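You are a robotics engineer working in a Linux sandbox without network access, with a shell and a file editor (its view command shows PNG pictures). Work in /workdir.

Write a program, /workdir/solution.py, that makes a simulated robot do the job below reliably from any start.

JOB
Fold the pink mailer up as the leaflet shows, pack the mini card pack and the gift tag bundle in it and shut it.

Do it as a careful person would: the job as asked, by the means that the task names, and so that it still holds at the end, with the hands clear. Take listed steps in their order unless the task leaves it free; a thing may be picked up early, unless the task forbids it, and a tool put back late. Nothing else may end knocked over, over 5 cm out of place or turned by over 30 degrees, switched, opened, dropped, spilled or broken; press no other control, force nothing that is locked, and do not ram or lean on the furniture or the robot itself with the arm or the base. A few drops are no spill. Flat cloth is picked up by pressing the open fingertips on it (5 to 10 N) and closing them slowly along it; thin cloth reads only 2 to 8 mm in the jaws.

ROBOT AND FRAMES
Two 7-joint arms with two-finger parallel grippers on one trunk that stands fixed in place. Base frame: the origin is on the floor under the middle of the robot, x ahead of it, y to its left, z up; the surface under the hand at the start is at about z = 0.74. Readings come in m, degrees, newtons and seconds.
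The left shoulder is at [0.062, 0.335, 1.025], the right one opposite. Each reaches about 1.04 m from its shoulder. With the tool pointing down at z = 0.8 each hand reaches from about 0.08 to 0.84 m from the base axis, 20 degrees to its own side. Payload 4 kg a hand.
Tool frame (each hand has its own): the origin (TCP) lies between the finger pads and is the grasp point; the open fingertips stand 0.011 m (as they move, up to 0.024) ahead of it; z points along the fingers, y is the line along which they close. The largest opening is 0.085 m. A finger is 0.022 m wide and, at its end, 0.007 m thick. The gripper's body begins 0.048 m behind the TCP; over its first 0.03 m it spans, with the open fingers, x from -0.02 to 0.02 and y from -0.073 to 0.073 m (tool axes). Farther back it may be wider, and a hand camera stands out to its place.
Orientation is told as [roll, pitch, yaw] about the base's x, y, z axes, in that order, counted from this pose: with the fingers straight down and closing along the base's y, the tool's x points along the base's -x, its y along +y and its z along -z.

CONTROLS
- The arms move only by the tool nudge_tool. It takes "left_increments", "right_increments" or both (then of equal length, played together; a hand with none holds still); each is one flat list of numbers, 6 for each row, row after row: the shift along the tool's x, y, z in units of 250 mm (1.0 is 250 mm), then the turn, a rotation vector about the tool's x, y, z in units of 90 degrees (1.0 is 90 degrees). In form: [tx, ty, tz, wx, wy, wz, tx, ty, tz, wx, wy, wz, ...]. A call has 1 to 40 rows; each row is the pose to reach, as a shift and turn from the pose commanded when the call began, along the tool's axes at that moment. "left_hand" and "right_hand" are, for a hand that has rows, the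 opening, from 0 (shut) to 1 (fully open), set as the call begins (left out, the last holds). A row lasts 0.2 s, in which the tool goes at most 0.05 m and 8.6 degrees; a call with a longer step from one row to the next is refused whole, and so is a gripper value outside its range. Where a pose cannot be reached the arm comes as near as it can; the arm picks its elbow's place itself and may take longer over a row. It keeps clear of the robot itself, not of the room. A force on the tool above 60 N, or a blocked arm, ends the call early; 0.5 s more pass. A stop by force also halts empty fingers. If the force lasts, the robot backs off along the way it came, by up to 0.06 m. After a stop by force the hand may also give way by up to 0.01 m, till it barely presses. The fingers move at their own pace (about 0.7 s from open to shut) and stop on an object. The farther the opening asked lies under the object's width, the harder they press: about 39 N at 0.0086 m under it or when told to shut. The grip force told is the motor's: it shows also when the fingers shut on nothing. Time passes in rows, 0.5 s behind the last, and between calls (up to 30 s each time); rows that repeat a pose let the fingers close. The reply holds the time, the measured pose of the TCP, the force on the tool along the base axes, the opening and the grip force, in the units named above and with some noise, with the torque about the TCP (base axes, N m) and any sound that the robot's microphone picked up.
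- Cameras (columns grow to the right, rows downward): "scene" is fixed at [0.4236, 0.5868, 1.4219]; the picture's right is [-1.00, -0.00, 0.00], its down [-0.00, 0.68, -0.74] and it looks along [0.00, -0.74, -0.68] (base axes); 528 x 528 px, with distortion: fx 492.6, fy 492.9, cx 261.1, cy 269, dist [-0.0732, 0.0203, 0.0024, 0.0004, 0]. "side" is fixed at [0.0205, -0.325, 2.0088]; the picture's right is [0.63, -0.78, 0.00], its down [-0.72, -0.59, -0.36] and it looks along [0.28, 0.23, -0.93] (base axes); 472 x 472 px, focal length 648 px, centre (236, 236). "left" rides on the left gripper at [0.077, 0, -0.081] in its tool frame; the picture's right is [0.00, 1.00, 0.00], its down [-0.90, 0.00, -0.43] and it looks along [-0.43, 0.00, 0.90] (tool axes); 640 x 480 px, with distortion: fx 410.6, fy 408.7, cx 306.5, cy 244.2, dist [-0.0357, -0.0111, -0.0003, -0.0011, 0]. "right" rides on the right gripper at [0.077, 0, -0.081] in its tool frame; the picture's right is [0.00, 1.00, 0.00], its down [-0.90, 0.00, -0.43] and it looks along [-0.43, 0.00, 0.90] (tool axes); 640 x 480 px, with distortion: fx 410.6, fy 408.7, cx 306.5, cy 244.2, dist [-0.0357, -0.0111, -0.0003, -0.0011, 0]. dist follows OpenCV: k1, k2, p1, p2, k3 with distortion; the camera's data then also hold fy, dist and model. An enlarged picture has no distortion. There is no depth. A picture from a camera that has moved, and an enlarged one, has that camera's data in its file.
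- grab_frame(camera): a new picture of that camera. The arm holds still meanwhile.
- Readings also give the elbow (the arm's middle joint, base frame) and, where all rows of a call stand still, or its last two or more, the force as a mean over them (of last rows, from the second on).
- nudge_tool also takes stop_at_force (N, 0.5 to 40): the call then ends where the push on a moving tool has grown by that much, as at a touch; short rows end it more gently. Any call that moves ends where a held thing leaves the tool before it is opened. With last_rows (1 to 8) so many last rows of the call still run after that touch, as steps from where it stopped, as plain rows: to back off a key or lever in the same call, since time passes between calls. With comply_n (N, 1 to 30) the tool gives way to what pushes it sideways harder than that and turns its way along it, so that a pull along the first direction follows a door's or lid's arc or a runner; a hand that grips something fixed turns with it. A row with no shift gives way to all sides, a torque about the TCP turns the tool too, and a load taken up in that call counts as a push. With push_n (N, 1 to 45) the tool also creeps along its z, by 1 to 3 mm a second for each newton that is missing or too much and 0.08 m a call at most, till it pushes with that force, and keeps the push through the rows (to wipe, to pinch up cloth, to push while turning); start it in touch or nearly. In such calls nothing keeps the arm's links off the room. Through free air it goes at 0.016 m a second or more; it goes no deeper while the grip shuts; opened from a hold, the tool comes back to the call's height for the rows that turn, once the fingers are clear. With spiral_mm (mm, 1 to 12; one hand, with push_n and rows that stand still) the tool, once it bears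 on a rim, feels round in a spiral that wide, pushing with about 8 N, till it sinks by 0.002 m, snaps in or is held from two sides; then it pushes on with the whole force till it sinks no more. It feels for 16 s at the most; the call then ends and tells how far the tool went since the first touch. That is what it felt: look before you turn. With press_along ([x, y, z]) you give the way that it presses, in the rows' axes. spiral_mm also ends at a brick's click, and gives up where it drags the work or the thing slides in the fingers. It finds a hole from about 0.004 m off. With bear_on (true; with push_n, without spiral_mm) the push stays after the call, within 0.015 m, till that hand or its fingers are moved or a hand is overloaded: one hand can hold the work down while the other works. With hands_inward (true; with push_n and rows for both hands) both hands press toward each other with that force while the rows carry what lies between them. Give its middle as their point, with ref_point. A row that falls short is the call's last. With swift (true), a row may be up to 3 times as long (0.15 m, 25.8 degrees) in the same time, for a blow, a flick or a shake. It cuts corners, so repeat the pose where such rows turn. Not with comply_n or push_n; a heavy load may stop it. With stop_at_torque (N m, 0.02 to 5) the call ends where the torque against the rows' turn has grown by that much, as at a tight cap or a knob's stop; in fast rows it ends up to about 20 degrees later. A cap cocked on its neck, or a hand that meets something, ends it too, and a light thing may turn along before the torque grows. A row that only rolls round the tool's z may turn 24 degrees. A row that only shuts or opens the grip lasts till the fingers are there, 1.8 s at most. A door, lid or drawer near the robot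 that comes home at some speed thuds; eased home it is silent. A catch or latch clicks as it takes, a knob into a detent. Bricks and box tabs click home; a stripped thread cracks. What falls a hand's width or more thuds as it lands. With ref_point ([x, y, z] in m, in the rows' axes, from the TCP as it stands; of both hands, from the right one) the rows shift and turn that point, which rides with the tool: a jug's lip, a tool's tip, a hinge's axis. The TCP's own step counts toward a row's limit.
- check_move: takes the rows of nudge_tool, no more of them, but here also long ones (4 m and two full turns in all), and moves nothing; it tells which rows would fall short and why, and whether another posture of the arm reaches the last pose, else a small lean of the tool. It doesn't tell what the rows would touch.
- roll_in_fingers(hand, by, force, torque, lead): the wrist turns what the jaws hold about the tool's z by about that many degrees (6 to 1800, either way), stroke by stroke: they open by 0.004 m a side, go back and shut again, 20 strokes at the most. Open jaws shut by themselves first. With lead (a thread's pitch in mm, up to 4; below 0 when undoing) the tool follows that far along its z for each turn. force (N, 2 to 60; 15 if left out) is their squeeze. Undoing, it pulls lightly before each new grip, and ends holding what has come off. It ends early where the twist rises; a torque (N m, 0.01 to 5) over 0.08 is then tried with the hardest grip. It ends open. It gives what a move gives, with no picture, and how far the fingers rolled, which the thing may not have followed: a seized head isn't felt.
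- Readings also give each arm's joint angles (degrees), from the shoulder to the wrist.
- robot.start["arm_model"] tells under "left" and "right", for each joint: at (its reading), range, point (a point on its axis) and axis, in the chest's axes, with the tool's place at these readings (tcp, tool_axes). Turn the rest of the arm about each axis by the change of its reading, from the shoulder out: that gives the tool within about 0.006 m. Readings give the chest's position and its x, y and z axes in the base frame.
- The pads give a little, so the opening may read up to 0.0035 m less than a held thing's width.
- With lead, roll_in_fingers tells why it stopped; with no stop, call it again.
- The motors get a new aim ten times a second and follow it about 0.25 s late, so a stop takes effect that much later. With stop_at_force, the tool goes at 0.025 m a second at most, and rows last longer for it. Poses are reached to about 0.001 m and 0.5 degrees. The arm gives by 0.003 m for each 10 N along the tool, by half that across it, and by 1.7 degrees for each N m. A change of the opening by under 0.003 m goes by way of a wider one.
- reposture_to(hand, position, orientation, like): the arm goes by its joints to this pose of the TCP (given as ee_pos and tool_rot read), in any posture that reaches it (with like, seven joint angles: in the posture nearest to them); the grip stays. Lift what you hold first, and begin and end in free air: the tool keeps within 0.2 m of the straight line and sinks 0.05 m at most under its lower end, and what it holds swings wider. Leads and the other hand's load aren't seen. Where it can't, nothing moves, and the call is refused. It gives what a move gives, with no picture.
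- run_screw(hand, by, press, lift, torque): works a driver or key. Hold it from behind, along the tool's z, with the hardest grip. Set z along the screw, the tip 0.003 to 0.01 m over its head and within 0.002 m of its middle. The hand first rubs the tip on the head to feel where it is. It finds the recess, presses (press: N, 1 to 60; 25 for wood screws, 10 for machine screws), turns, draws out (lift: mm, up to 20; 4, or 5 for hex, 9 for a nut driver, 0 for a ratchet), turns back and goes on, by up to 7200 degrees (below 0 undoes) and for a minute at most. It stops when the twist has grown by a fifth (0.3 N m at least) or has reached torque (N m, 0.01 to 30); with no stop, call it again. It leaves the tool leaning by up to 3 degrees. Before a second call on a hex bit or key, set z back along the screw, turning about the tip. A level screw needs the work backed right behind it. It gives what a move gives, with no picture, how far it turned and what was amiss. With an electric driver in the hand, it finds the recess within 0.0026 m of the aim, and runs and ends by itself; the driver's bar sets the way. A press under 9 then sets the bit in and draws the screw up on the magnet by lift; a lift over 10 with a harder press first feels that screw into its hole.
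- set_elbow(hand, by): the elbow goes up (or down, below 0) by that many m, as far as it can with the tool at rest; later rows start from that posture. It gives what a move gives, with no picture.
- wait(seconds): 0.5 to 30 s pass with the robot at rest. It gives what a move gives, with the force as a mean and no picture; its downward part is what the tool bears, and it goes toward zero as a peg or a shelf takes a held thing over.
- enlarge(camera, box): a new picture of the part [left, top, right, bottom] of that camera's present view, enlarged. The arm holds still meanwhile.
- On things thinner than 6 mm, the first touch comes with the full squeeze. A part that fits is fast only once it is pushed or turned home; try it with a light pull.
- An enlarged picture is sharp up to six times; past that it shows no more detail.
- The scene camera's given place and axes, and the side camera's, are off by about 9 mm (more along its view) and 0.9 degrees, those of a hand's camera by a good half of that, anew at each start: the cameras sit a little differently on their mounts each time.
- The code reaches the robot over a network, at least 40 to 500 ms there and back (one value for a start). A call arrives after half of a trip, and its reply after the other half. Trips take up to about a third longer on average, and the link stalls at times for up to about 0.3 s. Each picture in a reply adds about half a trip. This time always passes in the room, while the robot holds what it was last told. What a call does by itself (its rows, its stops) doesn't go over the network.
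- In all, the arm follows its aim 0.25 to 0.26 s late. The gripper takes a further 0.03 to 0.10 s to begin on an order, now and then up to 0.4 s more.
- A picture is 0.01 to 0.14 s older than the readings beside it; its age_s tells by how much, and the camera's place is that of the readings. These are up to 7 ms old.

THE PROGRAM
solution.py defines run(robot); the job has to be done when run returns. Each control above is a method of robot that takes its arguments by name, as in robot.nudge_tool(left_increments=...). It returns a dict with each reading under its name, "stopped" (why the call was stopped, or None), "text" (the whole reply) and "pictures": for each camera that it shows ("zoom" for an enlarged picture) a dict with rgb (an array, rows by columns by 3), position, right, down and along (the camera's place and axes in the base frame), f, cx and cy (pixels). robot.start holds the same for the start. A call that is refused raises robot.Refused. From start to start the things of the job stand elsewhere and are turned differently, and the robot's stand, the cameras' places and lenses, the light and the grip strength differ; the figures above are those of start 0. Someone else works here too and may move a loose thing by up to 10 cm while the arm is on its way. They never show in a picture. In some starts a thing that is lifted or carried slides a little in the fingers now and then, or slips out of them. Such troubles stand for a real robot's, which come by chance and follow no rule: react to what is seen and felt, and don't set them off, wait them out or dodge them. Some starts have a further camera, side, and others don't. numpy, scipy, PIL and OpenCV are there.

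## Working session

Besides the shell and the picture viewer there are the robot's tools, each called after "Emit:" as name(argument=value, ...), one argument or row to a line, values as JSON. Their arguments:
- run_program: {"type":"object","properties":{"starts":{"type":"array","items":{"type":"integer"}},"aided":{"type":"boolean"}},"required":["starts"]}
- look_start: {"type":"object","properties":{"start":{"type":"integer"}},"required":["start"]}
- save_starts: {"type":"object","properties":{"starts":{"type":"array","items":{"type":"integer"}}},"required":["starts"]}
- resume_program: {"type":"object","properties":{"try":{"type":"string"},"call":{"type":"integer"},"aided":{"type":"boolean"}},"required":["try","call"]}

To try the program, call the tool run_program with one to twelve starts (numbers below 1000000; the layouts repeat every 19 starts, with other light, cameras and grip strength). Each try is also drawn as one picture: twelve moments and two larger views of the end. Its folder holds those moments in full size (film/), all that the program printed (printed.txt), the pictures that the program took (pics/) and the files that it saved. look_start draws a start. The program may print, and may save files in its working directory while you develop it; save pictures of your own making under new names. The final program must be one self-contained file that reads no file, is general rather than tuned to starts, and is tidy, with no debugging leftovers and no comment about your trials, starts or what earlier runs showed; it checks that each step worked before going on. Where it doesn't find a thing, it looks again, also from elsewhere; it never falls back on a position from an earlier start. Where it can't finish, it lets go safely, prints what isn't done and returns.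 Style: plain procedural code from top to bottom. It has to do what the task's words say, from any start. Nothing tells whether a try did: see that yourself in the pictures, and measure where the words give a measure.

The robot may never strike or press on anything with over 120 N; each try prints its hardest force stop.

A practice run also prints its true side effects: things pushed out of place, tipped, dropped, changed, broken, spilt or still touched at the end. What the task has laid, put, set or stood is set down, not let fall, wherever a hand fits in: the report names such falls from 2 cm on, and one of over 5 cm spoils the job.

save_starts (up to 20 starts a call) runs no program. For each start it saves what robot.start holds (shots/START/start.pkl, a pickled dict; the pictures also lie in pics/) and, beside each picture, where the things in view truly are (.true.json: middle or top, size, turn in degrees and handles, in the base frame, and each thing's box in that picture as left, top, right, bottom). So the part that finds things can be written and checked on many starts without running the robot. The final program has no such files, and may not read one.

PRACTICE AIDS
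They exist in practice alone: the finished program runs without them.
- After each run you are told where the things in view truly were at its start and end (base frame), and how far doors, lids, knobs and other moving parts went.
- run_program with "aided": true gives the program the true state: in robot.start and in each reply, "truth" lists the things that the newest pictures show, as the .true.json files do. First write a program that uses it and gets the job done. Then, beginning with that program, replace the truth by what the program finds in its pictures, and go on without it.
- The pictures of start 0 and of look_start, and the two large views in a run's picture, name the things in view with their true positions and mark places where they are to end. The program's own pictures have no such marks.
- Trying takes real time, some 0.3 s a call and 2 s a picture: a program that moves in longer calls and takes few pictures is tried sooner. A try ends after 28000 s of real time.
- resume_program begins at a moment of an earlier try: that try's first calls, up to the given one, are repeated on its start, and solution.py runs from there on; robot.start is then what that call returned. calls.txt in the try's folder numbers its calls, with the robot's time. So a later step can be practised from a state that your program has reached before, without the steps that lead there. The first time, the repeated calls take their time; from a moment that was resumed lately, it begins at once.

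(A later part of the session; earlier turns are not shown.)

```bash
cd /workdir && for s in 5 16 10; do echo == $s; sed -n '/calibrate/,$p' runs/047_start$s/log.txt | grep -v "stopped in row . (.* hand): the force\|STATE" | sed 's/box\[/[/; s/ 740\.[0-9]//; s/ 739\.[0-9]//' | cut -c1-210; done
```

```text
== 5
55 98s calibrate [442.9 7.0 -91.1] err[0.7 -0.1 0.2] [[3.1 -2.7 -5.7 0.1 -0.1 -0.2] [3.7 -0.6 9.5 -0.1 0.3 -0.2]] l[-11 20 -26 95 10 67 146] r[-9 18 -24 98 8 66 141]
58 102s locate lr [442.8 7.1 -91.1] err[0.6 -0.0 0.2] mis 0.011  | true 
69 120s start_front_wall l[-4 52 -41 104 8 21 152] r[34 39 -20 110 12 38 119]
72 122s locate lr [441.6 8.2 -90.8] err[0.3 0.2 0.2] mis 0.011 front=11 | true 
87 153s raise_back_wall l[-33 42 -54 121 19 26 153] r[-6 74 -6 58 -58 91 5]
89 155s locate l [433.9 18.9 -88.1] err[0.6 0.1 0.1] mis 0.014 front=13 back=44 | true B=45 lid=2 Rw=2
 95 175s  L[179.3 -10.9 2.8][0 21 -1] F[0.5 -1.6 34.8] R[48.1 22.7 25.7][180 25 0] F[-0.2 1.9 14.0] B=150 lid=1 Lfe=1 Lbe=-36 Li=1 Rbe=-36 Rw=1
98 183s overfold_back_wall l[-32 45 -49 123 32 24 142] r[-4 23 -10 105 -14 53 95]
101 192s get_ready l[-19 15 -44 92 11 77 154] r[-18 15 -43 92 10 77 154]
107 196s locate lr [432.3 19.8 -88.5] err[0.5 0.3 0.1] mis 0.141 front=13 back=95 | true lid=1 Lbe=-16 Rbe=-16 Rw=1
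114 220s  L[61.4 20.0 7.7][0 53 -4] F[-0.2 0.2 25.8] R[33.8 -18.5 22.1][0 0 -21] F[0.5 -0.4 9.1] F=153 B=88 Lfe=-51 Lbe=-16 Rfe=-51 Rbe=-16
116 224s raise_front_wall l[-42 80 -59 120 44 8 151] r[-7 22 -37 118 6 40 145]
118 226s locate r [433.3 19.2 -87.9] err[0.3 0.2 0.1] mis 0.088 front=86 back=89 | true F=91 B=88 Lfe=-26 Lbe=-16 Rbe=-16 Rw=1
123 242s fold_ears right l[-42 80 -59 120 44 8 151] r[-47 68 -79 115 50 42 133]
125 244s locate r [433.4 18.4 -87.7] err[0.4 -0.6 0.2] mis 0.046 front=81 back=68 RfrontE=32 RbackE=92 | true F=82 B=70 Lfe=-26 Lbe=-16 Rfe=86 Rbe=89 Rw=1
128 250s grip_front_wall right l[-42 80 -59 120 44 8 151] r[0 42 -39 123 25 8 40]
132 254s locate l [435.6 18.5 -88.2] err[0.2 0.1 0.1] mis 0.055 front=80 back=76 RfrontE=32 RbackE=92 | true F=87 B=72 Lfe=-26 Rfe=86 Rbe=89 Rw=1
137 272s fold_ears left l[-13 34 -5 121 129 -43 50] r[0 42 -39 123 25 8 40]
140 278s straighten_back_wall l[4 28 9 107 150 -55 17] r[0 42 -39 123 25 8 40]
142 280s locate l [435.7 18.2 -88.2] err[-0.2 -0.1 0.3] mis 0.124 front=80 back=82 LfrontE=16 LbackE=88 RfrontE=32 RbackE=92 | true F=87 B=87 lid=1 Lfe=88 Lbe=91 Lw=1 Rfe=86 Rbe=88 Rw=1
151 294s raise_side left l[-12 42 1 121 124 -37 62] r[0 42 -39 123 25 8 40]
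   ! 159 ['heard: click click']
161 314s roll_side left l[17 23 26 122 133 -51 41] r[0 42 -39 123 25 8 40]
166 320s locate lr [435.9 18.8 -88.2] err[0.5 -0.1 0.1] mis 0.095 front=84 back=81 LfrontE=16 LbackE=88 RfrontE=32 RbackE=92 | true Lfe=89 Lbe=89 Lo=90 Lt=84 Li=95 Lw=1 Rbe=88 Rw=1
169 328s grip_front_wall left l[52 38 39 130 93 -44 -34] r[-30 58 -78 86 32 76 124]
171 329s locate r [437.2 19.3 -87.8] err[0.3 0.3 -0.2] mis 0.082 front=84 back=81 LfrontE=16 LbackE=88 RfrontE=32 RbackE=92 | true F=87 B=85 Lfe=89 Lbe=89 Lo=90 Lt=84 Li=95 Lw=1 Rfe=86 Rbe=88 Rw=1
180 342s raise_side right l[52 38 39 130 93 -44 -35] r[-48 72 -71 116 58 41 134]
   ! 188 ['heard: click click']
190 362s roll_side right l[52 38 39 130 93 -44 -35] r[-44 54 -81 116 44 47 128]
195 383s get_ready l[-20 15 -44 92 11 77 154] r[-19 15 -44 92 11 77 154]
198 385s locate lr [437.0 19.9 -87.3] err[0.4 0.2 0.5] mis 0.088 front=84 back=88 LfrontE=16 LbackE=88 RfrontE=32 RbackE=92 | true Lbe=89 Lo=90 Lt=84 Li=95 Lw=1 Rbe=89 Ro=90 Rt=89 Ri=90 Rw=1
205 400s pick gift tag bundle w48.0 [374.0 528.0 21.0 188.0 -0.0 -0.0] l[-22 15 -37 103 10 66 139] r[3 41 12 102 -13 38 9]
208 412s down R[38.6 -5.7 14.6][0 -12 0] F[0.3 -0.5 0.5] g48 F=87 B=85 Lfe=89 Lt=84 Li=95 Rfe=89 Rbe=89 Ro=90 Rt=89 Ri=90
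in box [40.1  7.4 20.8] [446.34406953 -19.77999931 760.88340214   3.5          0.61090587] {'name': 'gift tag bundle' 'centre': [0.446 -0.018 0.752] 'size': [0.084 0.048 0.018] 'yaw': 3.0 'tilt': 0 'foot_top_z'
213 418s put_in gift tag bundle 38 l[-22 15 -37 103 10 66 139] r[-24 32 -55 108 16 48 137]
220 431s pick mini card pack w54.4 [385.0 559.0 20.0 157.0 -0.0 0.0] l[-6 44 0 94 0 42 30] r[-23 23 -50 98 19 68 131]
223 442s down L[35.0 -8.0 16.3][0 -12 0] F[-0.1 0.1 0.7] g54 Lbe=89 Lo=90
in box [-35.3   0.2  20.8] [ 435.54121436   55.19997034  760.88340214 -176.5           0.6450572 ] {'name': 'mini card pack' 'centre': [0.435 0.055 0.752] 'size': [0.086 0.055 0.018] 'yaw': -177.0 'tilt': 0 'fo
228 449s put_in mini card pack 34 l[-34 29 -60 113 16 46 135] r[-23 23 -50 98 19 68 131]
231 454s get_ready l[-19 16 -44 94 11 75 153] r[-19 16 -44 94 11 75 153]
== 16
72 119s calibrate [336.6 6.5 -92.7] err[0.2 0.4 0.2] [[4.8 -0.9 3.1 -0.2 0.4 -0.0] [-3.4 -2.3 -2.2 -0.3 0.4 -0.4]] l[5 5 -6 112 1 62 152] r[12 2 0 116 0 62 145]
75 123s locate lr [336.5 6.8 -92.7] err[0.1 0.8 0.2] mis 0.014  | true 
86 137s start_front_wall l[1 45 -40 122 1 7 153] r[58 32 -2 122 -9 29 126]
89 139s locate lr [336.3 7.7 -92.0] err[-0.0 0.7 0.2] mis 0.014 front=12 | true 
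104 167s raise_back_wall l[-38 38 -62 138 30 17 138] r[0 65 7 89 -66 89 27]
106 169s locate l [326.3 17.7 -89.8] err[-0.0 -0.2 0.0] mis 0.012 front=14 back=44 | true B=44 lid=2 Rw=2
112 188s  L[179.3 -9.3 2.4][0 20 0] F[1.2 0.1 33.1] R[50.3 22.5 27.2][180 26 0] F[0.7 2.6 11.2] B=149 lid=1 Lfe=1 Lbe=-30 Rbe=-30 Rw=1
115 195s overfold_back_wall l[-31 38 -47 140 38 11 133] r[9 8 5 126 -22 47 102]
118 205s get_ready l[-19 15 -44 92 11 78 154] r[-19 15 -43 92 10 77 154]
121 207s locate lr [324.4 19.1 -90.4] err[0.3 0.7 0.2] mis 0.114 front=15 back=95 | true Lbe=-13 Rbe=-13 Rw=1
125 220s drag [0.0 0.0] [190.0 -29.0] 1.0 -> [450.0 0.0 -90.0]
128 221s locate lr [478.5 -28.4 -99.7] err[0.4 0.6 0.2] mis 0.067 front=13 back=43 | true lid=38 tuck=-1 Rbe=-6 Rw=1
135 243s  L[60.1 20.9 7.6][0 53 -4] F[-0.2 -1.2 23.8] R[35.1 -17.5 20.0][0 0 -21] F[-0.6 0.8 8.7] F=154 B=48 Lfe=-57 Lbe=-6 Rfe=-57 Rbe=-6
137 247s raise_front_wall l[-33 90 -72 98 43 33 158] r[-12 22 -38 118 7 39 137]
139 248s locate r [480.3 -28.9 -98.9] err[0.3 0.8 0.2] mis 0.136 front=88 back=76 | true F=92 B=48 lid=38 tuck=-1 Lfe=-30 Lbe=-6 Rbe=-6 Rw=1
144 264s fold_ears right l[-34 89 -72 98 43 34 158] r[-55 67 -80 119 54 40 125]
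== 10
62 124s calibrate [369.2 -3.8 -88.3] err[-0.4 -0.0 0.1] [[-0.6 -1.2 -0.9 0.2 0.4 -0.4] [-3.2 -2.5 -1.2 -0.3 -0.1 0.1]] l[3 7 -8 110 1 63 147] r[-1 9 -11 108 2 63 151]
65 127s locate lr [369.2 -3.6 -88.3] err[-0.4 0.1 0.0] mis 0.015  | true 
76 142s start_front_wall l[2 46 -39 117 2 8 149] r[46 33 -11 121 2 30 125]
79 145s locate lr [368.6 -2.7 -88.0] err[-0.4 -0.3 0.1] mis 0.015 front=12 | true 
94 173s raise_back_wall l[-34 37 -58 136 27 15 136] r[-3 69 0 75 -60 90 17]
96 175s locate l [358.5 8.6 -86.0] err[-0.3 -0.2 0.1] mis 0.014 front=14 back=44 | true B=45 lid=2 Rw=2
102 195s  L[179.6 -9.0 2.7][0 21 0] F[2.6 -0.6 33.4] R[48.6 21.0 27.2][180 25 0] F[-1.1 2.3 11.1] B=150 lid=1 Lfe=1 Lbe=-36 Rbe=-36 Rw=1
105 203s overfold_back_wall l[-29 38 -46 138 36 10 132] r[-1 15 -4 117 -18 50 104]
108 212s get_ready l[-19 15 -44 92 11 77 154] r[-18 15 -43 92 10 77 154]
111 214s locate lr [356.6 9.3 -86.5] err[-0.4 0.1 0.1] mis 0.057 front=15 back=88 | true Lbe=-16 Rbe=-16 Rw=1
115 224s drag [0.0 0.0] [141.0 -14.0] -7.0 -> [450.0 0.0 -90.0]
118 226s locate lr [478.5 -15.4 -96.8] err[-0.3 0.2 0.1] mis 0.062 front=13 back=44 | true lid=40 tuck=-1 Lbe=-6 Rbe=-6 Rw=1
125 248s  L[60.4 23.0 7.7][0 53 -4] F[1.7 -0.3 22.9] R[34.4 -18.3 19.8][0 0 -21] F[0.5 0.6 8.4] F=154 B=50 Lfe=-56 Lbe=-6 Rfe=-56 Rbe=-6
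127 252s raise_front_wall l[-35 87 -70 101 41 28 157] r[-13 24 -40 117 10 40 137]
129 254s locate r [480.4 -16.5 -96.0] err[0.0 0.3 0.1] mis 0.074 front=88 back=76 | true F=91 B=50 lid=40 tuck=-1 Lfe=-30 Lbe=-6 Rbe=-6 Rw=1
134 269s fold_ears right l[-36 87 -70 101 41 29 157] r[-52 69 -79 116 52 41 128]
136 271s locate r [486.0 -10.2 -90.8] err[-0.1 -0.1 0.2] mis 0.097 front=80 back=49 RfrontE=16 RbackE=88 | true F=80 B=56 lid=41 Lfe=-30 Lbe=-8 Rfe=88 Rbe=68 Rw=1
139 278s grip_front_wall right l[-35 87 -70 101 41 29 157] r[-8 46 -43 119 34 13 36]
143 282s locate l [485.9 -10.7 -91.2] err[-0.2 -0.0 0.1] mis 0.110 front=80 back=84 RfrontE=16 RbackE=88 | true F=87 B=56 lid=41 Lfe=-30 Rfe=88 Rbe=68 Rw=1
148 297s fold_ears left l[-46 71 -80 107 49 48 136] r[-8 46 -43 119 34 13 35]
151 303s straighten_back_wall l[-36 62 -78 92 44 67 131] r[-8 46 -43 119 34 13 35]
153 304s locate l [485.8 -10.7 -91.3] err[-0.1 0.2 -0.0] mis 0.124 front=88 back=96 LfrontE=16 LbackE=0 RfrontE=16 RbackE=88 | true F=87 B=64 lid=46 tuck=-1 Lfe=88 Rfe=88 Rbe=68 Rw=1
162 318s raise_side left l[-46 75 -73 106 56 47 139] r[-8 46 -43 119 34 13 35]
   ! 168 ['stopped in row 3 (left hand): the held thing left the tool; the commanded pose is now the measured one']
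   ! 173 ['stopped in row 3 (left hand): the held thing left the tool; the commanded pose is now the measured one']
174 341s roll_side left l[-42 57 -79 108 43 52 133] r[-8 45 -44 118 34 13 36]
```

```bash
cd /workdir && ls && cat mk && wc -l *.py && cat a_motion.py
```

```text
a_motion.py
b_vision.py
c_find.py
c_ops.py
chk.py
dev.py
dry.py
e.py
geo.py
lg
mk
off.py
old
pics
runs
shots
solution.py
start0
t10.py
t11.py
t2.py
t3.py
t5.py
t6.py
t7.py
t8.py
t9.py
v
zs
#!/usr/bin/env python3
import sys,pickle,glob
res=None
if len(sys.argv)>2:
    d=glob.glob('/workdir/runs/'+(sys.argv[1] if '_' in sys.argv[1] else '%03d_*'%int(sys.argv[1])))[0]; res=pickle.load(open(d+'/kept.pkl','rb'))[int(sys.argv[2])]; print(d)
src=''.join(open(f).read() for f in sorted(glob.glob('/workdir/[a-d]_*.py')))
open('/workdir/solution.py','w').write('RESUME=%r\n'%res+src+open('/workdir/dev.py').read()+open('/workdir/e.py').read())
compile(open('/workdir/solution.py').read(),'s','exec')
   197 a_motion.py
   260 b_vision.py
   238 c_find.py
   245 c_ops.py
    26 chk.py
    88 dev.py
    51 dry.py
    26 e.py
   120 geo.py
    34 off.py
  1055 solution.py
    17 t10.py
    26 t11.py
    66 t2.py
    19 t3.py
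    16 t5.py
    13 t6.py
    15 t7.py
    12 t8.py
    12 t9.py
  2536 total
import re

import cv2
import numpy as np
from scipy.ndimage import map_coordinates
from scipy.optimize import least_squares
from scipy.spatial.transform import Rotation

HANDS = ("left", "right")
SIDE = {"left": -1, "right": 1}
OTHER = {"left": "right", "right": "left"}
U, V, W = np.eye(3)
CARD = 2.8
GIVE = 0.5
S = {}


class Failed(Exception):
    """A step that could not be done."""


# ---------------------------------------------------------------- motion

def turn(axis, degrees):
    return Rotation.from_rotvec(np.asarray(axis, float) * np.radians(degrees)).as_matrix()


def sin(degrees):
    return np.sin(np.radians(degrees))


def cos(degrees):
    return np.cos(np.radians(degrees))


def wrap(degrees, period=360):
    return (degrees + period / 2) % period - period / 2


def tip_ahead(gap):
    """How far the fingertips stand ahead of the TCP."""
    return np.sqrt(57.5 ** 2 - (gap / 2 - 5.7) ** 2) - 33.2


def axes_of(pose):
    """Tool axes of a pose, on the hand's own side."""
    twist, out, back = pose[3:]
    upright = np.array([[0, -1, 0], [-1, 0, 0], [0, 0, -1.0]])
    return turn([-back, out, 0], 1) @ turn(W, -twist) @ upright


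def at(point, twist, out=0, back=0, x=0, y=0):
    """The pose that puts the fingertips' point (x, y) at the given place."""
    pose = np.array([*point, twist, out, back], float)
    pose[:3] -= axes_of(pose) @ [x, y, 0]
    return pose


def shifted(pose, *shift):
    return pose + np.r_[shift, np.zeros(6 - len(shift))]


def frame_axes(hand):
    return turn(W, S["frame"][3]) @ np.diag([SIDE[hand], 1, 1])


def to_tool(hand, pose):
    """TCP and tool axes in the base frame."""
    axes = frame_axes(hand) @ axes_of(pose) @ np.diag([1, SIDE[hand], 1])
    tip = S["frame"][:3] + frame_axes(hand) @ pose[:3]
    return tip - axes[:, 2] * tip_ahead(S["gap"][hand]), axes


def to_pose(hand, tcp, axes):
    tip = frame_axes(hand).T @ (tcp + axes[:, 2] * tip_ahead(S["gap"][hand]) - S["frame"][:3])
    axes = frame_axes(hand).T @ axes
    wrist = -axes[:, 2]
    lean = wrist[:2] * np.degrees(np.arccos(min(wrist[2], 1))) / max(np.hypot(*wrist[:2]), 1e-9)
    camera = turn([lean[1], -lean[0], 0], 1) @ axes[:, 0]
    twist = (np.degrees(np.arctan2(-camera[0], -camera[1])) + 50) % 360 - 50
    return np.r_[tip, twist, lean]


def measured(hand):
    reply = S["reply"]
    axes = Rotation.from_euler("xyz", reply[hand + "_tool_rot"], degrees=True).as_matrix() @ np.diag([-1, 1, -1])
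    return np.array(reply[hand + "_ee_pos"]) * 1000, axes


def where(hand):
    return to_pose(hand, *measured(hand))


def aim(hand):
    return to_pose(hand, *S["aim"][hand])


def force(hand):
    return frame_axes(hand).T @ np.array(S["reply"][hand + "_ft_force"])


def width(hand):
    return S["reply"][hand + "_gripper_width"] * 1000


def call(name, **arguments):
    reply = getattr(S["robot"], name)(**arguments)
    if "left_ee_pos" in reply:
        S["reply"] = reply
    return reply


def move(paths, gaps=None, step=45, rest=0, press=None, **options):
    """Lead the hands through their lists of poses together; tell whether they got to the end."""
    paths = dict(paths)
    for hand in paths:
        if hand in S["loaded"] and np.linalg.norm(force(hand)) < 2.2:
            S["aim"][hand] = measured(hand)
            S["loaded"].discard(hand)
    for hand, gap in (gaps or {}).items():
        paths.setdefault(hand, [aim(hand)])
        S["gap"][hand] = gap
        options[hand + "_hand"] = gap / 85
    rows = {hand: [S["aim"][hand]] for hand in paths}
    for i in range(max(len(path) for path in paths.values())):
        legs = {hand: (to_pose(hand, *rows[hand][-1]), np.asarray(path[min(i, len(path) - 1)], float))
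                for hand, path in paths.items()}
        count = 1
        for hand, (a, b) in legs.items():
            tools = [to_tool(hand, a + (b - a) * t) for t in np.linspace(0, 1, 9)]
            for (p, first), (q, second) in zip(tools, tools[1:]):
                angle = np.degrees(Rotation.from_matrix(first.T @ second).magnitude())
                count = max(count, int(8 * max(np.linalg.norm(q - p) / step, angle / 8.2)) + 1)
        for hand, (a, b) in legs.items():
            rows[hand] += [to_tool(hand, a + (b - a) * (j + 1) / count) for j in range(count)]
    rows = {hand: row[1:] + row[-1:] * rest for hand, row in rows.items()}
    for first in range(0, len(rows[hand]), 40):
        arguments = dict(options)
        for hand in rows:
            origin, axes = S["aim"][hand]
            part = rows[hand][first:first + 40]
            arguments[hand + "_increments"] = [
                float(value) for p, turned in part
                for value in np.r_[axes.T @ (p - origin) / 250,
                                   Rotation.from_matrix(axes.T @ turned).as_rotvec() / (np.pi / 2)]]
            if press is not None:
                arguments["press_along"] = [float(value) for value in axes.T @ frame_axes(hand) @ press]
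            S["aim"][hand] = part[-1]
        reply = call("nudge_tool", **arguments)
        short = bool(reply["stopped"]) or "out of reach" in reply["text"]
        if short or "push_n" in options:
            for hand in rows:
                tcp, axes = measured(hand)
                S["aim"][hand] = tcp - GIVE * np.array(reply[hand + "_ft_force"]), axes
                S["loaded"].add(hand)
        slipped = re.search(r"row (\d+).*left the tool", reply["text"])
        if slipped and not S["carrying"]:
            left = {hand: [to_pose(hand, *row) for row in rows[hand][first + int(slipped[1]) - 1:]] for hand in rows}
            return move(left, step=step, press=press, **options)
        if short:
            return False
    return True


def use_frame(frame):
    S["frame"] = np.array(frame, float)


def table_frame():
    use_frame([0, 0, S["box"][2], -90])


def over(hand, point, height, twist=0, out=0, back=0):
    """The pose above a point of the table, in the table's frame."""
    return np.array([-point[1] * SIDE[hand], point[0], height, twist, out, back], float)


def reposture(hand, pose, like):
    """Go to a pose by the joints, so that the arm is in a known posture."""
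    tcp, axes = to_tool(hand, pose)
    angles = Rotation.from_matrix(axes @ np.diag([-1, 1, -1])).as_euler("xyz", degrees=True)
    try:
        call("reposture_to", hand=hand, position=(tcp / 1000).tolist(), orientation=angles.tolist(), like=like)
    except S["robot"].Refused:
        return False
    S["aim"][hand] = measured(hand)
    S["loaded"].add(hand)
    return True


def begin(robot):
    S.clear()
    S.update(robot=robot, reply=robot.start, loaded=set(), carrying=False, folds={}, box=np.array([470, 80, 740, 0.0]),
             mount={hand: np.zeros(6) for hand in HANDS}, items={})
    table_frame()
    S["gap"] = {hand: max(0, width(hand)) for hand in HANDS}
    S["aim"] = {hand: measured(hand) for hand in HANDS}
```

```bash
cd /workdir && cat b_vision.py
```

```text
# ---------------------------------------------------------------- the mailer's shape

def oblong(u0, u1, v0, v1):
    return [(u0, v0), (u1, v0), (u1, v1), (u0, v1)]


EAR = [(0, 3), (46, 3), (50, 6), (50, 41), (25, 55.2), (0, 57)]
WING = [(0, 2.8), (10.8, 4.6), (22.8, 11.7), (35.6, 24.6), (50, 46.6), (50, 80.6), (0, 98.4)]
TUCK = [(0, -72.5), (37, -72.5), (46.6, -66.2), (53, -56.4), (53, 56.4), (46.6, 66.2), (37, 72.5), (0, 72.5)]
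FLAPS = [("front", "base", (0, -54), (0, -1), oblong(0, 58.9, -85, 85)),
         ("back", "base", (0, 54), (0, 1), oblong(0, 59, -85, 85)),
         ("lid", "back", (59, 0), (1, 0), oblong(0, 104.5, -77, 77)),
         ("tuck", "lid", (104.5, 0), (1, 0), TUCK)]
for name, sign in SIDE.items():
    FLAPS += [(name + " front ear", "front", (0, 85 * sign), (0, sign), EAR),
              (name + " back ear", "back", (0, 85 * sign), (0, sign), EAR),
              (name + " wing", "lid", (0, 77 * sign), (0, sign), WING),
              (name + " outer", "base", (88.3 * sign, 0), (sign, 0), oblong(0, 59.1, -55.3, 55.3)),
              (name + " top", name + " outer", (59.1, 0), (1, 0), oblong(0, 6.6, -51.6, 51.6)),
              (name + " inner", name + " top", (6.6, 0), (1, 0), [(0, -51.6), (57.3, -48.3), (57.3, 48.3), (0, 51.6)])]
ITEM_HEIGHT = 18
CANDLES = [(0.92, 0), (0.51, -0.62), (0.13, -1), (-0.57, -0.52), (-0.54, 0.46), (0.25, 0.62)]
ITEMS = {"mini card pack": {"width": 55,
                  "print": [((10.4 * i - 29.1, 10.4 * i - 22.9, -6.3, 13.5 - i % 2 * 2.5), colour) for i, colour in enumerate(CANDLES)]
                  + [((10.4 * i - 28, 10.4 * i - 24, 15.3 - i % 2 * 2.5, 21.3 - i % 2 * 2.5), (0.3, -0.8)) for i in range(6)]},
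         "gift tag bundle": {"width": 48,
                   "print": [((-42, 34, -24, 24), (0.2, -0.27)), ((30, 42, -16, 16), (0.2, -0.27)),
                             ((-25.3, 10.3, -24, 24), (-0.5, -0.02)), ((-19, 4, -10, 12), (-0.3, -0.02))]}}


def panels(box, folds):
    """Origin, axes and outline of each panel in the base frame; box is x, y, z and yaw."""
    placed = {"base": (box[:3] + W * CARD / 2, turn(W, box[3]), np.array(oblong(-88.3, 88.3, -54, 54)))}
    for name, parent, hinge, outward, outline in FLAPS:
        origin, axes, _ = placed[parent]
        outward, angle = np.array([*outward, 0.0]), folds.get(name, 0)
        own = np.array([outward * cos(angle) + W * sin(angle), np.abs(outward[[1, 0, 2]]),
                        W * cos(angle) - outward * sin(angle)]).T
        placed[name] = origin + axes[:, :2] @ hinge, axes @ own, np.array(outline, float)
    return placed


def corners(panel):
    origin, axes, outline = panel
    return origin + outline @ axes[:, :2].T


# ---------------------------------------------------------------- seeing

def camera(view, mount=None):
    """Place and axes of the camera that took a view, with the error of its mount taken out."""
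    mount = S["mount"][view["hand"]] if mount is None else mount
    return view["place"] + view["axes"] @ mount[:3], view["axes"] @ turn(mount[3:], 1)


def project(view, points, mount=None):
    place, axes = camera(view, mount)
    rays = (points - place) @ axes
    return rays[..., :2] / np.maximum(rays[..., 2:], 5) * view["focal"] + view["centre"]


def sample(image, pixels, outside=0):
    """The image's values at these pixels."""
    flat = pixels.reshape(-1, 2)
    values = map_coordinates(image, [flat[:, 1], flat[:, 0]], order=1, cval=outside, output=float)
    return values.reshape(pixels.shape[:-1])


def hand_parts(hand):
    """Corner points of the fingers and the body of a hand, in the base frame."""
    half, ahead = max(width(hand), 0) / 2, tip_ahead(max(width(hand), 0))
    finger = [(12, half, 0), (12, half + 14, 0), (15, half - 3, 45), (15, half + 32, 45), (21, 0, 95), (21, 70, 95)]
    parts = [[(s * x, t * y, h) for x, y, h in finger for s in (-1, 1)] for t in (-1, 1)]
    parts.append([(x, y, h) for x in (-57, 100) for y in (-48, 48) for h in (90, 330)])
    tcp, axes = measured(hand)
    return [tcp + (np.array(part) * [1, 1, -1] + W * ahead) @ axes.T for part in parts]


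def make_view(hand, picture, parts):
    focal, centre = np.array([picture["f"], picture.get("fy", picture["f"])]), np.array([picture["cx"], picture["cy"]])
    lens = np.array([[focal[0], 0, centre[0]], [0, focal[1], centre[1]], [0, 0, 1]])
    rgb = cv2.undistort(np.asarray(picture["rgb"], np.float32), lens, np.asarray(picture.get("dist", np.zeros(5)), float))
    view = {"hand": hand, "focal": focal, "centre": centre, "rgb": rgb, "place": np.array(picture["position"]) * 1000,
            "axes": np.array([picture["right"], picture["down"], picture["along"]]).T}
    soft = cv2.GaussianBlur(rgb, (0, 0), 1.2)
    hidden = np.zeros(rgb.shape[:2], np.uint8)
    place, axes = camera(view)
    for part in parts:
        part = part[(part - place) @ axes[:, 2] > 15]
        if len(part) > 2:
            cv2.fillConvexPoly(hidden, cv2.convexHull(project(view, part).astype(np.int32)), 1)
    view["seen"] = (cv2.dilate(hidden, np.ones((13, 13))) == 0) & (soft.max(axis=2) > 32)
    view["card"] = np.where(np.log(soft + 12) @ [1, -2, 1] > 0.16, 1, -1).astype(np.float32) * view["seen"]
    view["tint"] = cv2.GaussianBlur(rgb, (0, 0), 0.8) @ np.float32([1, -1.5, 0.5])
    return view


def look(hand):
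    picture = call("grab_frame", camera=hand)["pictures"][hand]
    return make_view(hand, picture, hand_parts(hand)[:2] + hand_parts(OTHER[hand]))


def silhouette(view, placed):
    mask = np.zeros(view["seen"].shape, np.uint8)
    for panel in placed.values():
        points = np.vstack([corners(panel) + panel[1][:, 2] * side * CARD / 2 for side in (-1, 1)])
        cv2.fillConvexPoly(mask, cv2.convexHull(np.round(project(view, points) * 16).astype(np.int32)), 1, shift=4)
    return mask


def search(score, spots, centre, yaw, stages):
    """Best score, centre and yaw of a set of spots, over ever finer grids of shifts and turns."""
    for reach, stride, swing, notch in stages:
        shifts = np.mgrid[-reach:reach + 0.1:stride, -reach:reach + 0.1:stride, 0:1].reshape(3, -1).T
        best = (-np.inf,)
        for angle in yaw + np.arange(-swing, swing + 0.1, notch):
            scores = score(centre + shifts[:, None] + spots @ turn(W, angle).T)
            best = max(best, (scores.max(), angle, scores.argmax()))
        centre, yaw = centre + shifts[best[2]], best[1]
    return best[0], centre, wrap(yaw)


def search_box(views, box, folds, reach, swing):
    """The place near the given one at which the mailer's panels cover the most pink."""
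    def score(points):
        votes = np.array([sample(view["card"], project(view, points)) for view in views])
        return (votes.sum(axis=0) / np.maximum(np.abs(votes).sum(axis=0), 1)).sum(axis=1)

    grid, spots = np.mgrid[-84:110:14, -77:110:14].reshape(2, -1).T.astype(float), []
    for origin, axes, outline in panels(np.zeros(4), folds).values():
        inside = [cv2.pointPolygonTest(outline.astype(np.float32), tuple(point), False) > 0 for point in grid]
        spots += list(origin + grid[inside] @ axes[:, :2].T)
    pivot = np.mean(spots, axis=0) * [1, 1, 0]
    _, centre, yaw = search(score, spots[::3] - pivot, box[:3] + turn(W, box[3]) @ pivot, box[3], [(reach, 16, swing, 6)])
    _, centre, yaw = search(score, spots - pivot, centre, yaw, [(12, 4, 6, 1.5)])
    return np.r_[centre - turn(W, yaw) @ pivot, yaw]


def find_edges(view, placed, names, span):
    """Where the picture shows the free edges of these panels: panel, point on it, pixel and its normal."""
    mask, place, found = silhouette(view, placed).astype(np.float32), camera(view)[0], []
    offsets = np.arange(-span - 3, span + 3.1, 0.5)
    for name in names:
        origin, axes, outline = placed[name]
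        points, tangents = [], []
        for a, b in zip(outline, np.roll(outline, -1, axis=0)):
            length = np.linalg.norm(b - a)
            for along in np.arange(3, length - 2, 4):
                points.append([*(a + (b - a) * along / length), np.sign((place - origin) @ axes[:, 2]) * CARD / 2])
                tangents.append([*(b - a) / length, 0])
        points = np.array(points)
        pixels = project(view, origin + points @ axes.T)
        normals = (project(view, origin + (points + tangents) @ axes.T) - pixels)[:, ::-1] * [1, -1]
        normals /= np.linalg.norm(normals, axis=1, keepdims=True) + 1e-9
        normals *= np.sign(((pixels - project(view, corners(placed[name]).mean(axis=0))) * normals).sum(axis=1))[:, None]
        lines = pixels[:, None] + offsets[:, None] * normals[:, None]
        card, tint = sample(view["card"], lines), sample(view["tint"], lines)
        usable = (sample(mask, lines[:, offsets >= 4], 1).max(axis=1) == 0) & (np.abs(card[:, [0, -1]]).min(axis=1) == 1)
        fall = (tint[:, :-2] - tint[:, 2:]) * (card[:, :-2] != 0) * (card[:, 2:] != 0)
        crossing = np.zeros(fall.shape, bool)
        crossing[:, 5:-5] = (card[:, :-12] > 0) & (card[:, 12:] < 0) & (fall[:, 5:-5] > 1)
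        for i in np.flatnonzero(usable & crossing.any(axis=1)):
            k = np.argmax(fall[i] * crossing[i] / (1 + (offsets[1:-1] / span) ** 2))
            weights = np.maximum(fall[i, k - 2:k + 3] - fall[i, k] / 2, 1e-6)
            found.append((name, points[i], pixels[i] + normals[i] * np.average(offsets[k - 1:k + 4], weights=weights), normals[i]))
    return found


def fit_box(views, box, folds, free=(), skip=(), mounts=(), spans=(14, 8, 4, 3)):
    """Fit the mailer's place, the free folds and the named camera mounts to the edges in the views."""
    names = [name for name in panels(box, folds) if name not in skip]
    first = np.r_[box[[0, 1, 3]], [folds.get(name, 0) for name in free], np.ravel([S["mount"][hand] for hand in mounts])]
    prior = np.r_[first[:3 + len(free)], np.zeros(6 * len(mounts))]
    slack = np.r_[30, 30, 15, [15] * len(free), [2, 2, 2, 0.2, 0.2, 0.2] * len(mounts)]

    def unpack(x):
        for i, hand in enumerate(mounts):
            S["mount"][hand] = x[3 + len(free) + 6 * i:][:6].copy()
        return np.array([x[0], x[1], box[2], x[2]]), {**folds, **dict(zip(free, x[3:]))}

    def misses(x):
        placed = panels(*unpack(x))
        result = []
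        for view, (index, points, pixels, normals) in edges:
            origins, axes = (np.array([placed[name][i] for name in names])[index] for i in (0, 1))
            result.append(((project(view, origins + np.einsum("nij,nj->ni", axes, points)) - pixels) * normals).sum(axis=1))
        return np.concatenate(result + [(x - prior) / slack])

    x, count = first, 0
    for span in spans:
        placed = panels(*unpack(x))
        edges = [(view, find_edges(view, placed, names, span)) for view in views]
        edges = [(view, [np.array(column) for column in zip(*[(names.index(e[0]), *e[1:]) for e in found])])
                 for view, found in edges if found]
        if not edges:
            return *unpack(first), 0
        fit = least_squares(misses, x, loss="cauchy", f_scale=span / 5, x_scale=slack, max_nfev=15)
        x, count = fit.x, int((np.abs(fit.fun[:-len(x)]) < 1.5).sum())
    return *unpack(x), count


def on_plane(view, pixels, height):
    """Where the rays through these pixels meet a level plane."""
    place, axes = camera(view)
    rays = np.c_[(pixels - view["centre"]) / view["focal"], np.ones(len(pixels))] @ axes.T
    return place + rays * (height - place[2]) / np.minimum(rays[:, 2:], -0.05)


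def find_item(view, item, floor):
    """Centre and yaw of an item's top face, told by its printed colours; None if the view doesn't show it."""
    logs = np.log(cv2.GaussianBlur(view["rgb"], (0, 0), 1.2) + 12)
    chroma = [logs[..., 0] - logs[..., 1], logs[..., 2] - logs[..., 1]]
    spots = np.mgrid[-46:47:4, -30:31:4, 0:1].reshape(3, -1).T.astype(float)
    wanted = np.zeros((2, len(spots)))
    for (u0, u1, v0, v1), colour in item["print"]:
        cover = [np.clip(np.minimum(spots[:, i] - low, high - spots[:, i]) / 3 + 0.5, 0, 1)
                 for i, low, high in ((0, u0, u1), (1, v0, v1))]
        wanted += (np.array(colour)[:, None] - wanted) * cover[0] * cover[1]
    wanted -= wanted.mean(axis=1, keepdims=True)

    def score(points):
        pixels = project(view, points)
        errors = sum((sample(channel, pixels) - goal).var(axis=1) for channel, goal in zip(chroma, wanted))
        return 1 - errors / wanted.var(axis=1).sum()

    bluish = (chroma[0] < np.median(chroma[0][view["seen"] & (view["card"] < 0)]) - 0.3) & view["seen"]
    _, _, stats, middles = cv2.connectedComponentsWithStats(cv2.dilate(bluish.astype(np.uint8), np.ones((11, 11))))
    seeds = [middles[i] for i in np.argsort(-stats[1:, 4])[:3] + 1 if stats[i, 4] > 220]
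    stages = [(20, 4, 175, 10), (4, 1, 8, 2), (1, 0.5, 2, 0.5)]
    found = [search(score, spots, seed, 0, stages) for seed in on_plane(view, np.reshape(seeds, (-1, 2)), floor + ITEM_HEIGHT)]
    best = max(found, key=lambda result: result[0], default=(0,))
    return np.r_[best[1], best[2], best[0]] if best[0] > 0.45 else None


def leaflet_foot(views, box):
    """How far ahead the leaflet's foot stands, told by its pink drawings; None if the views show none."""
    nearest = []
    for view in views:
        mailer = cv2.dilate(silhouette(view, panels(box, {})), np.ones((21, 21)))
        drawings = cv2.morphologyEx(((view["card"] > 0) & (mailer == 0)).astype(np.uint8), cv2.MORPH_OPEN, np.ones((5, 5)))
        for outline in cv2.findContours(drawings, cv2.RETR_EXTERNAL, cv2.CHAIN_APPROX_SIMPLE)[0]:
            points = on_plane(view, outline[:, 0], box[2])[:, :2].astype(np.float32)
            if cv2.contourArea(points) > 700 and points[:, 0].min() > 550:
                nearest.append(points[:, 0].min())
    return min(nearest) - 25 if nearest else None


def mismatch(views, box, folds):
    """Pixels in which the views and the mailer's shape disagree, as a share of those that it covers."""
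    placed, wrong, covered = panels(box, folds), 0, 1
    for view in views:
        mask = silhouette(view, placed) > 0
        near = np.zeros(mask.shape, np.uint8)
        bounds = box[:3] + np.mgrid[-230:231:460, -130:181:310, 0:121:120].reshape(3, -1).T @ turn(W, box[3]).T
        cv2.fillConvexPoly(near, cv2.convexHull(project(view, bounds).astype(np.int32)), 1)
        wrong += (mask & (view["card"] < 0)).sum() + (~mask & (near > 0) & (view["card"] > 0)).sum()
        covered += (mask & view["seen"]).sum()
    return wrong / covered
```

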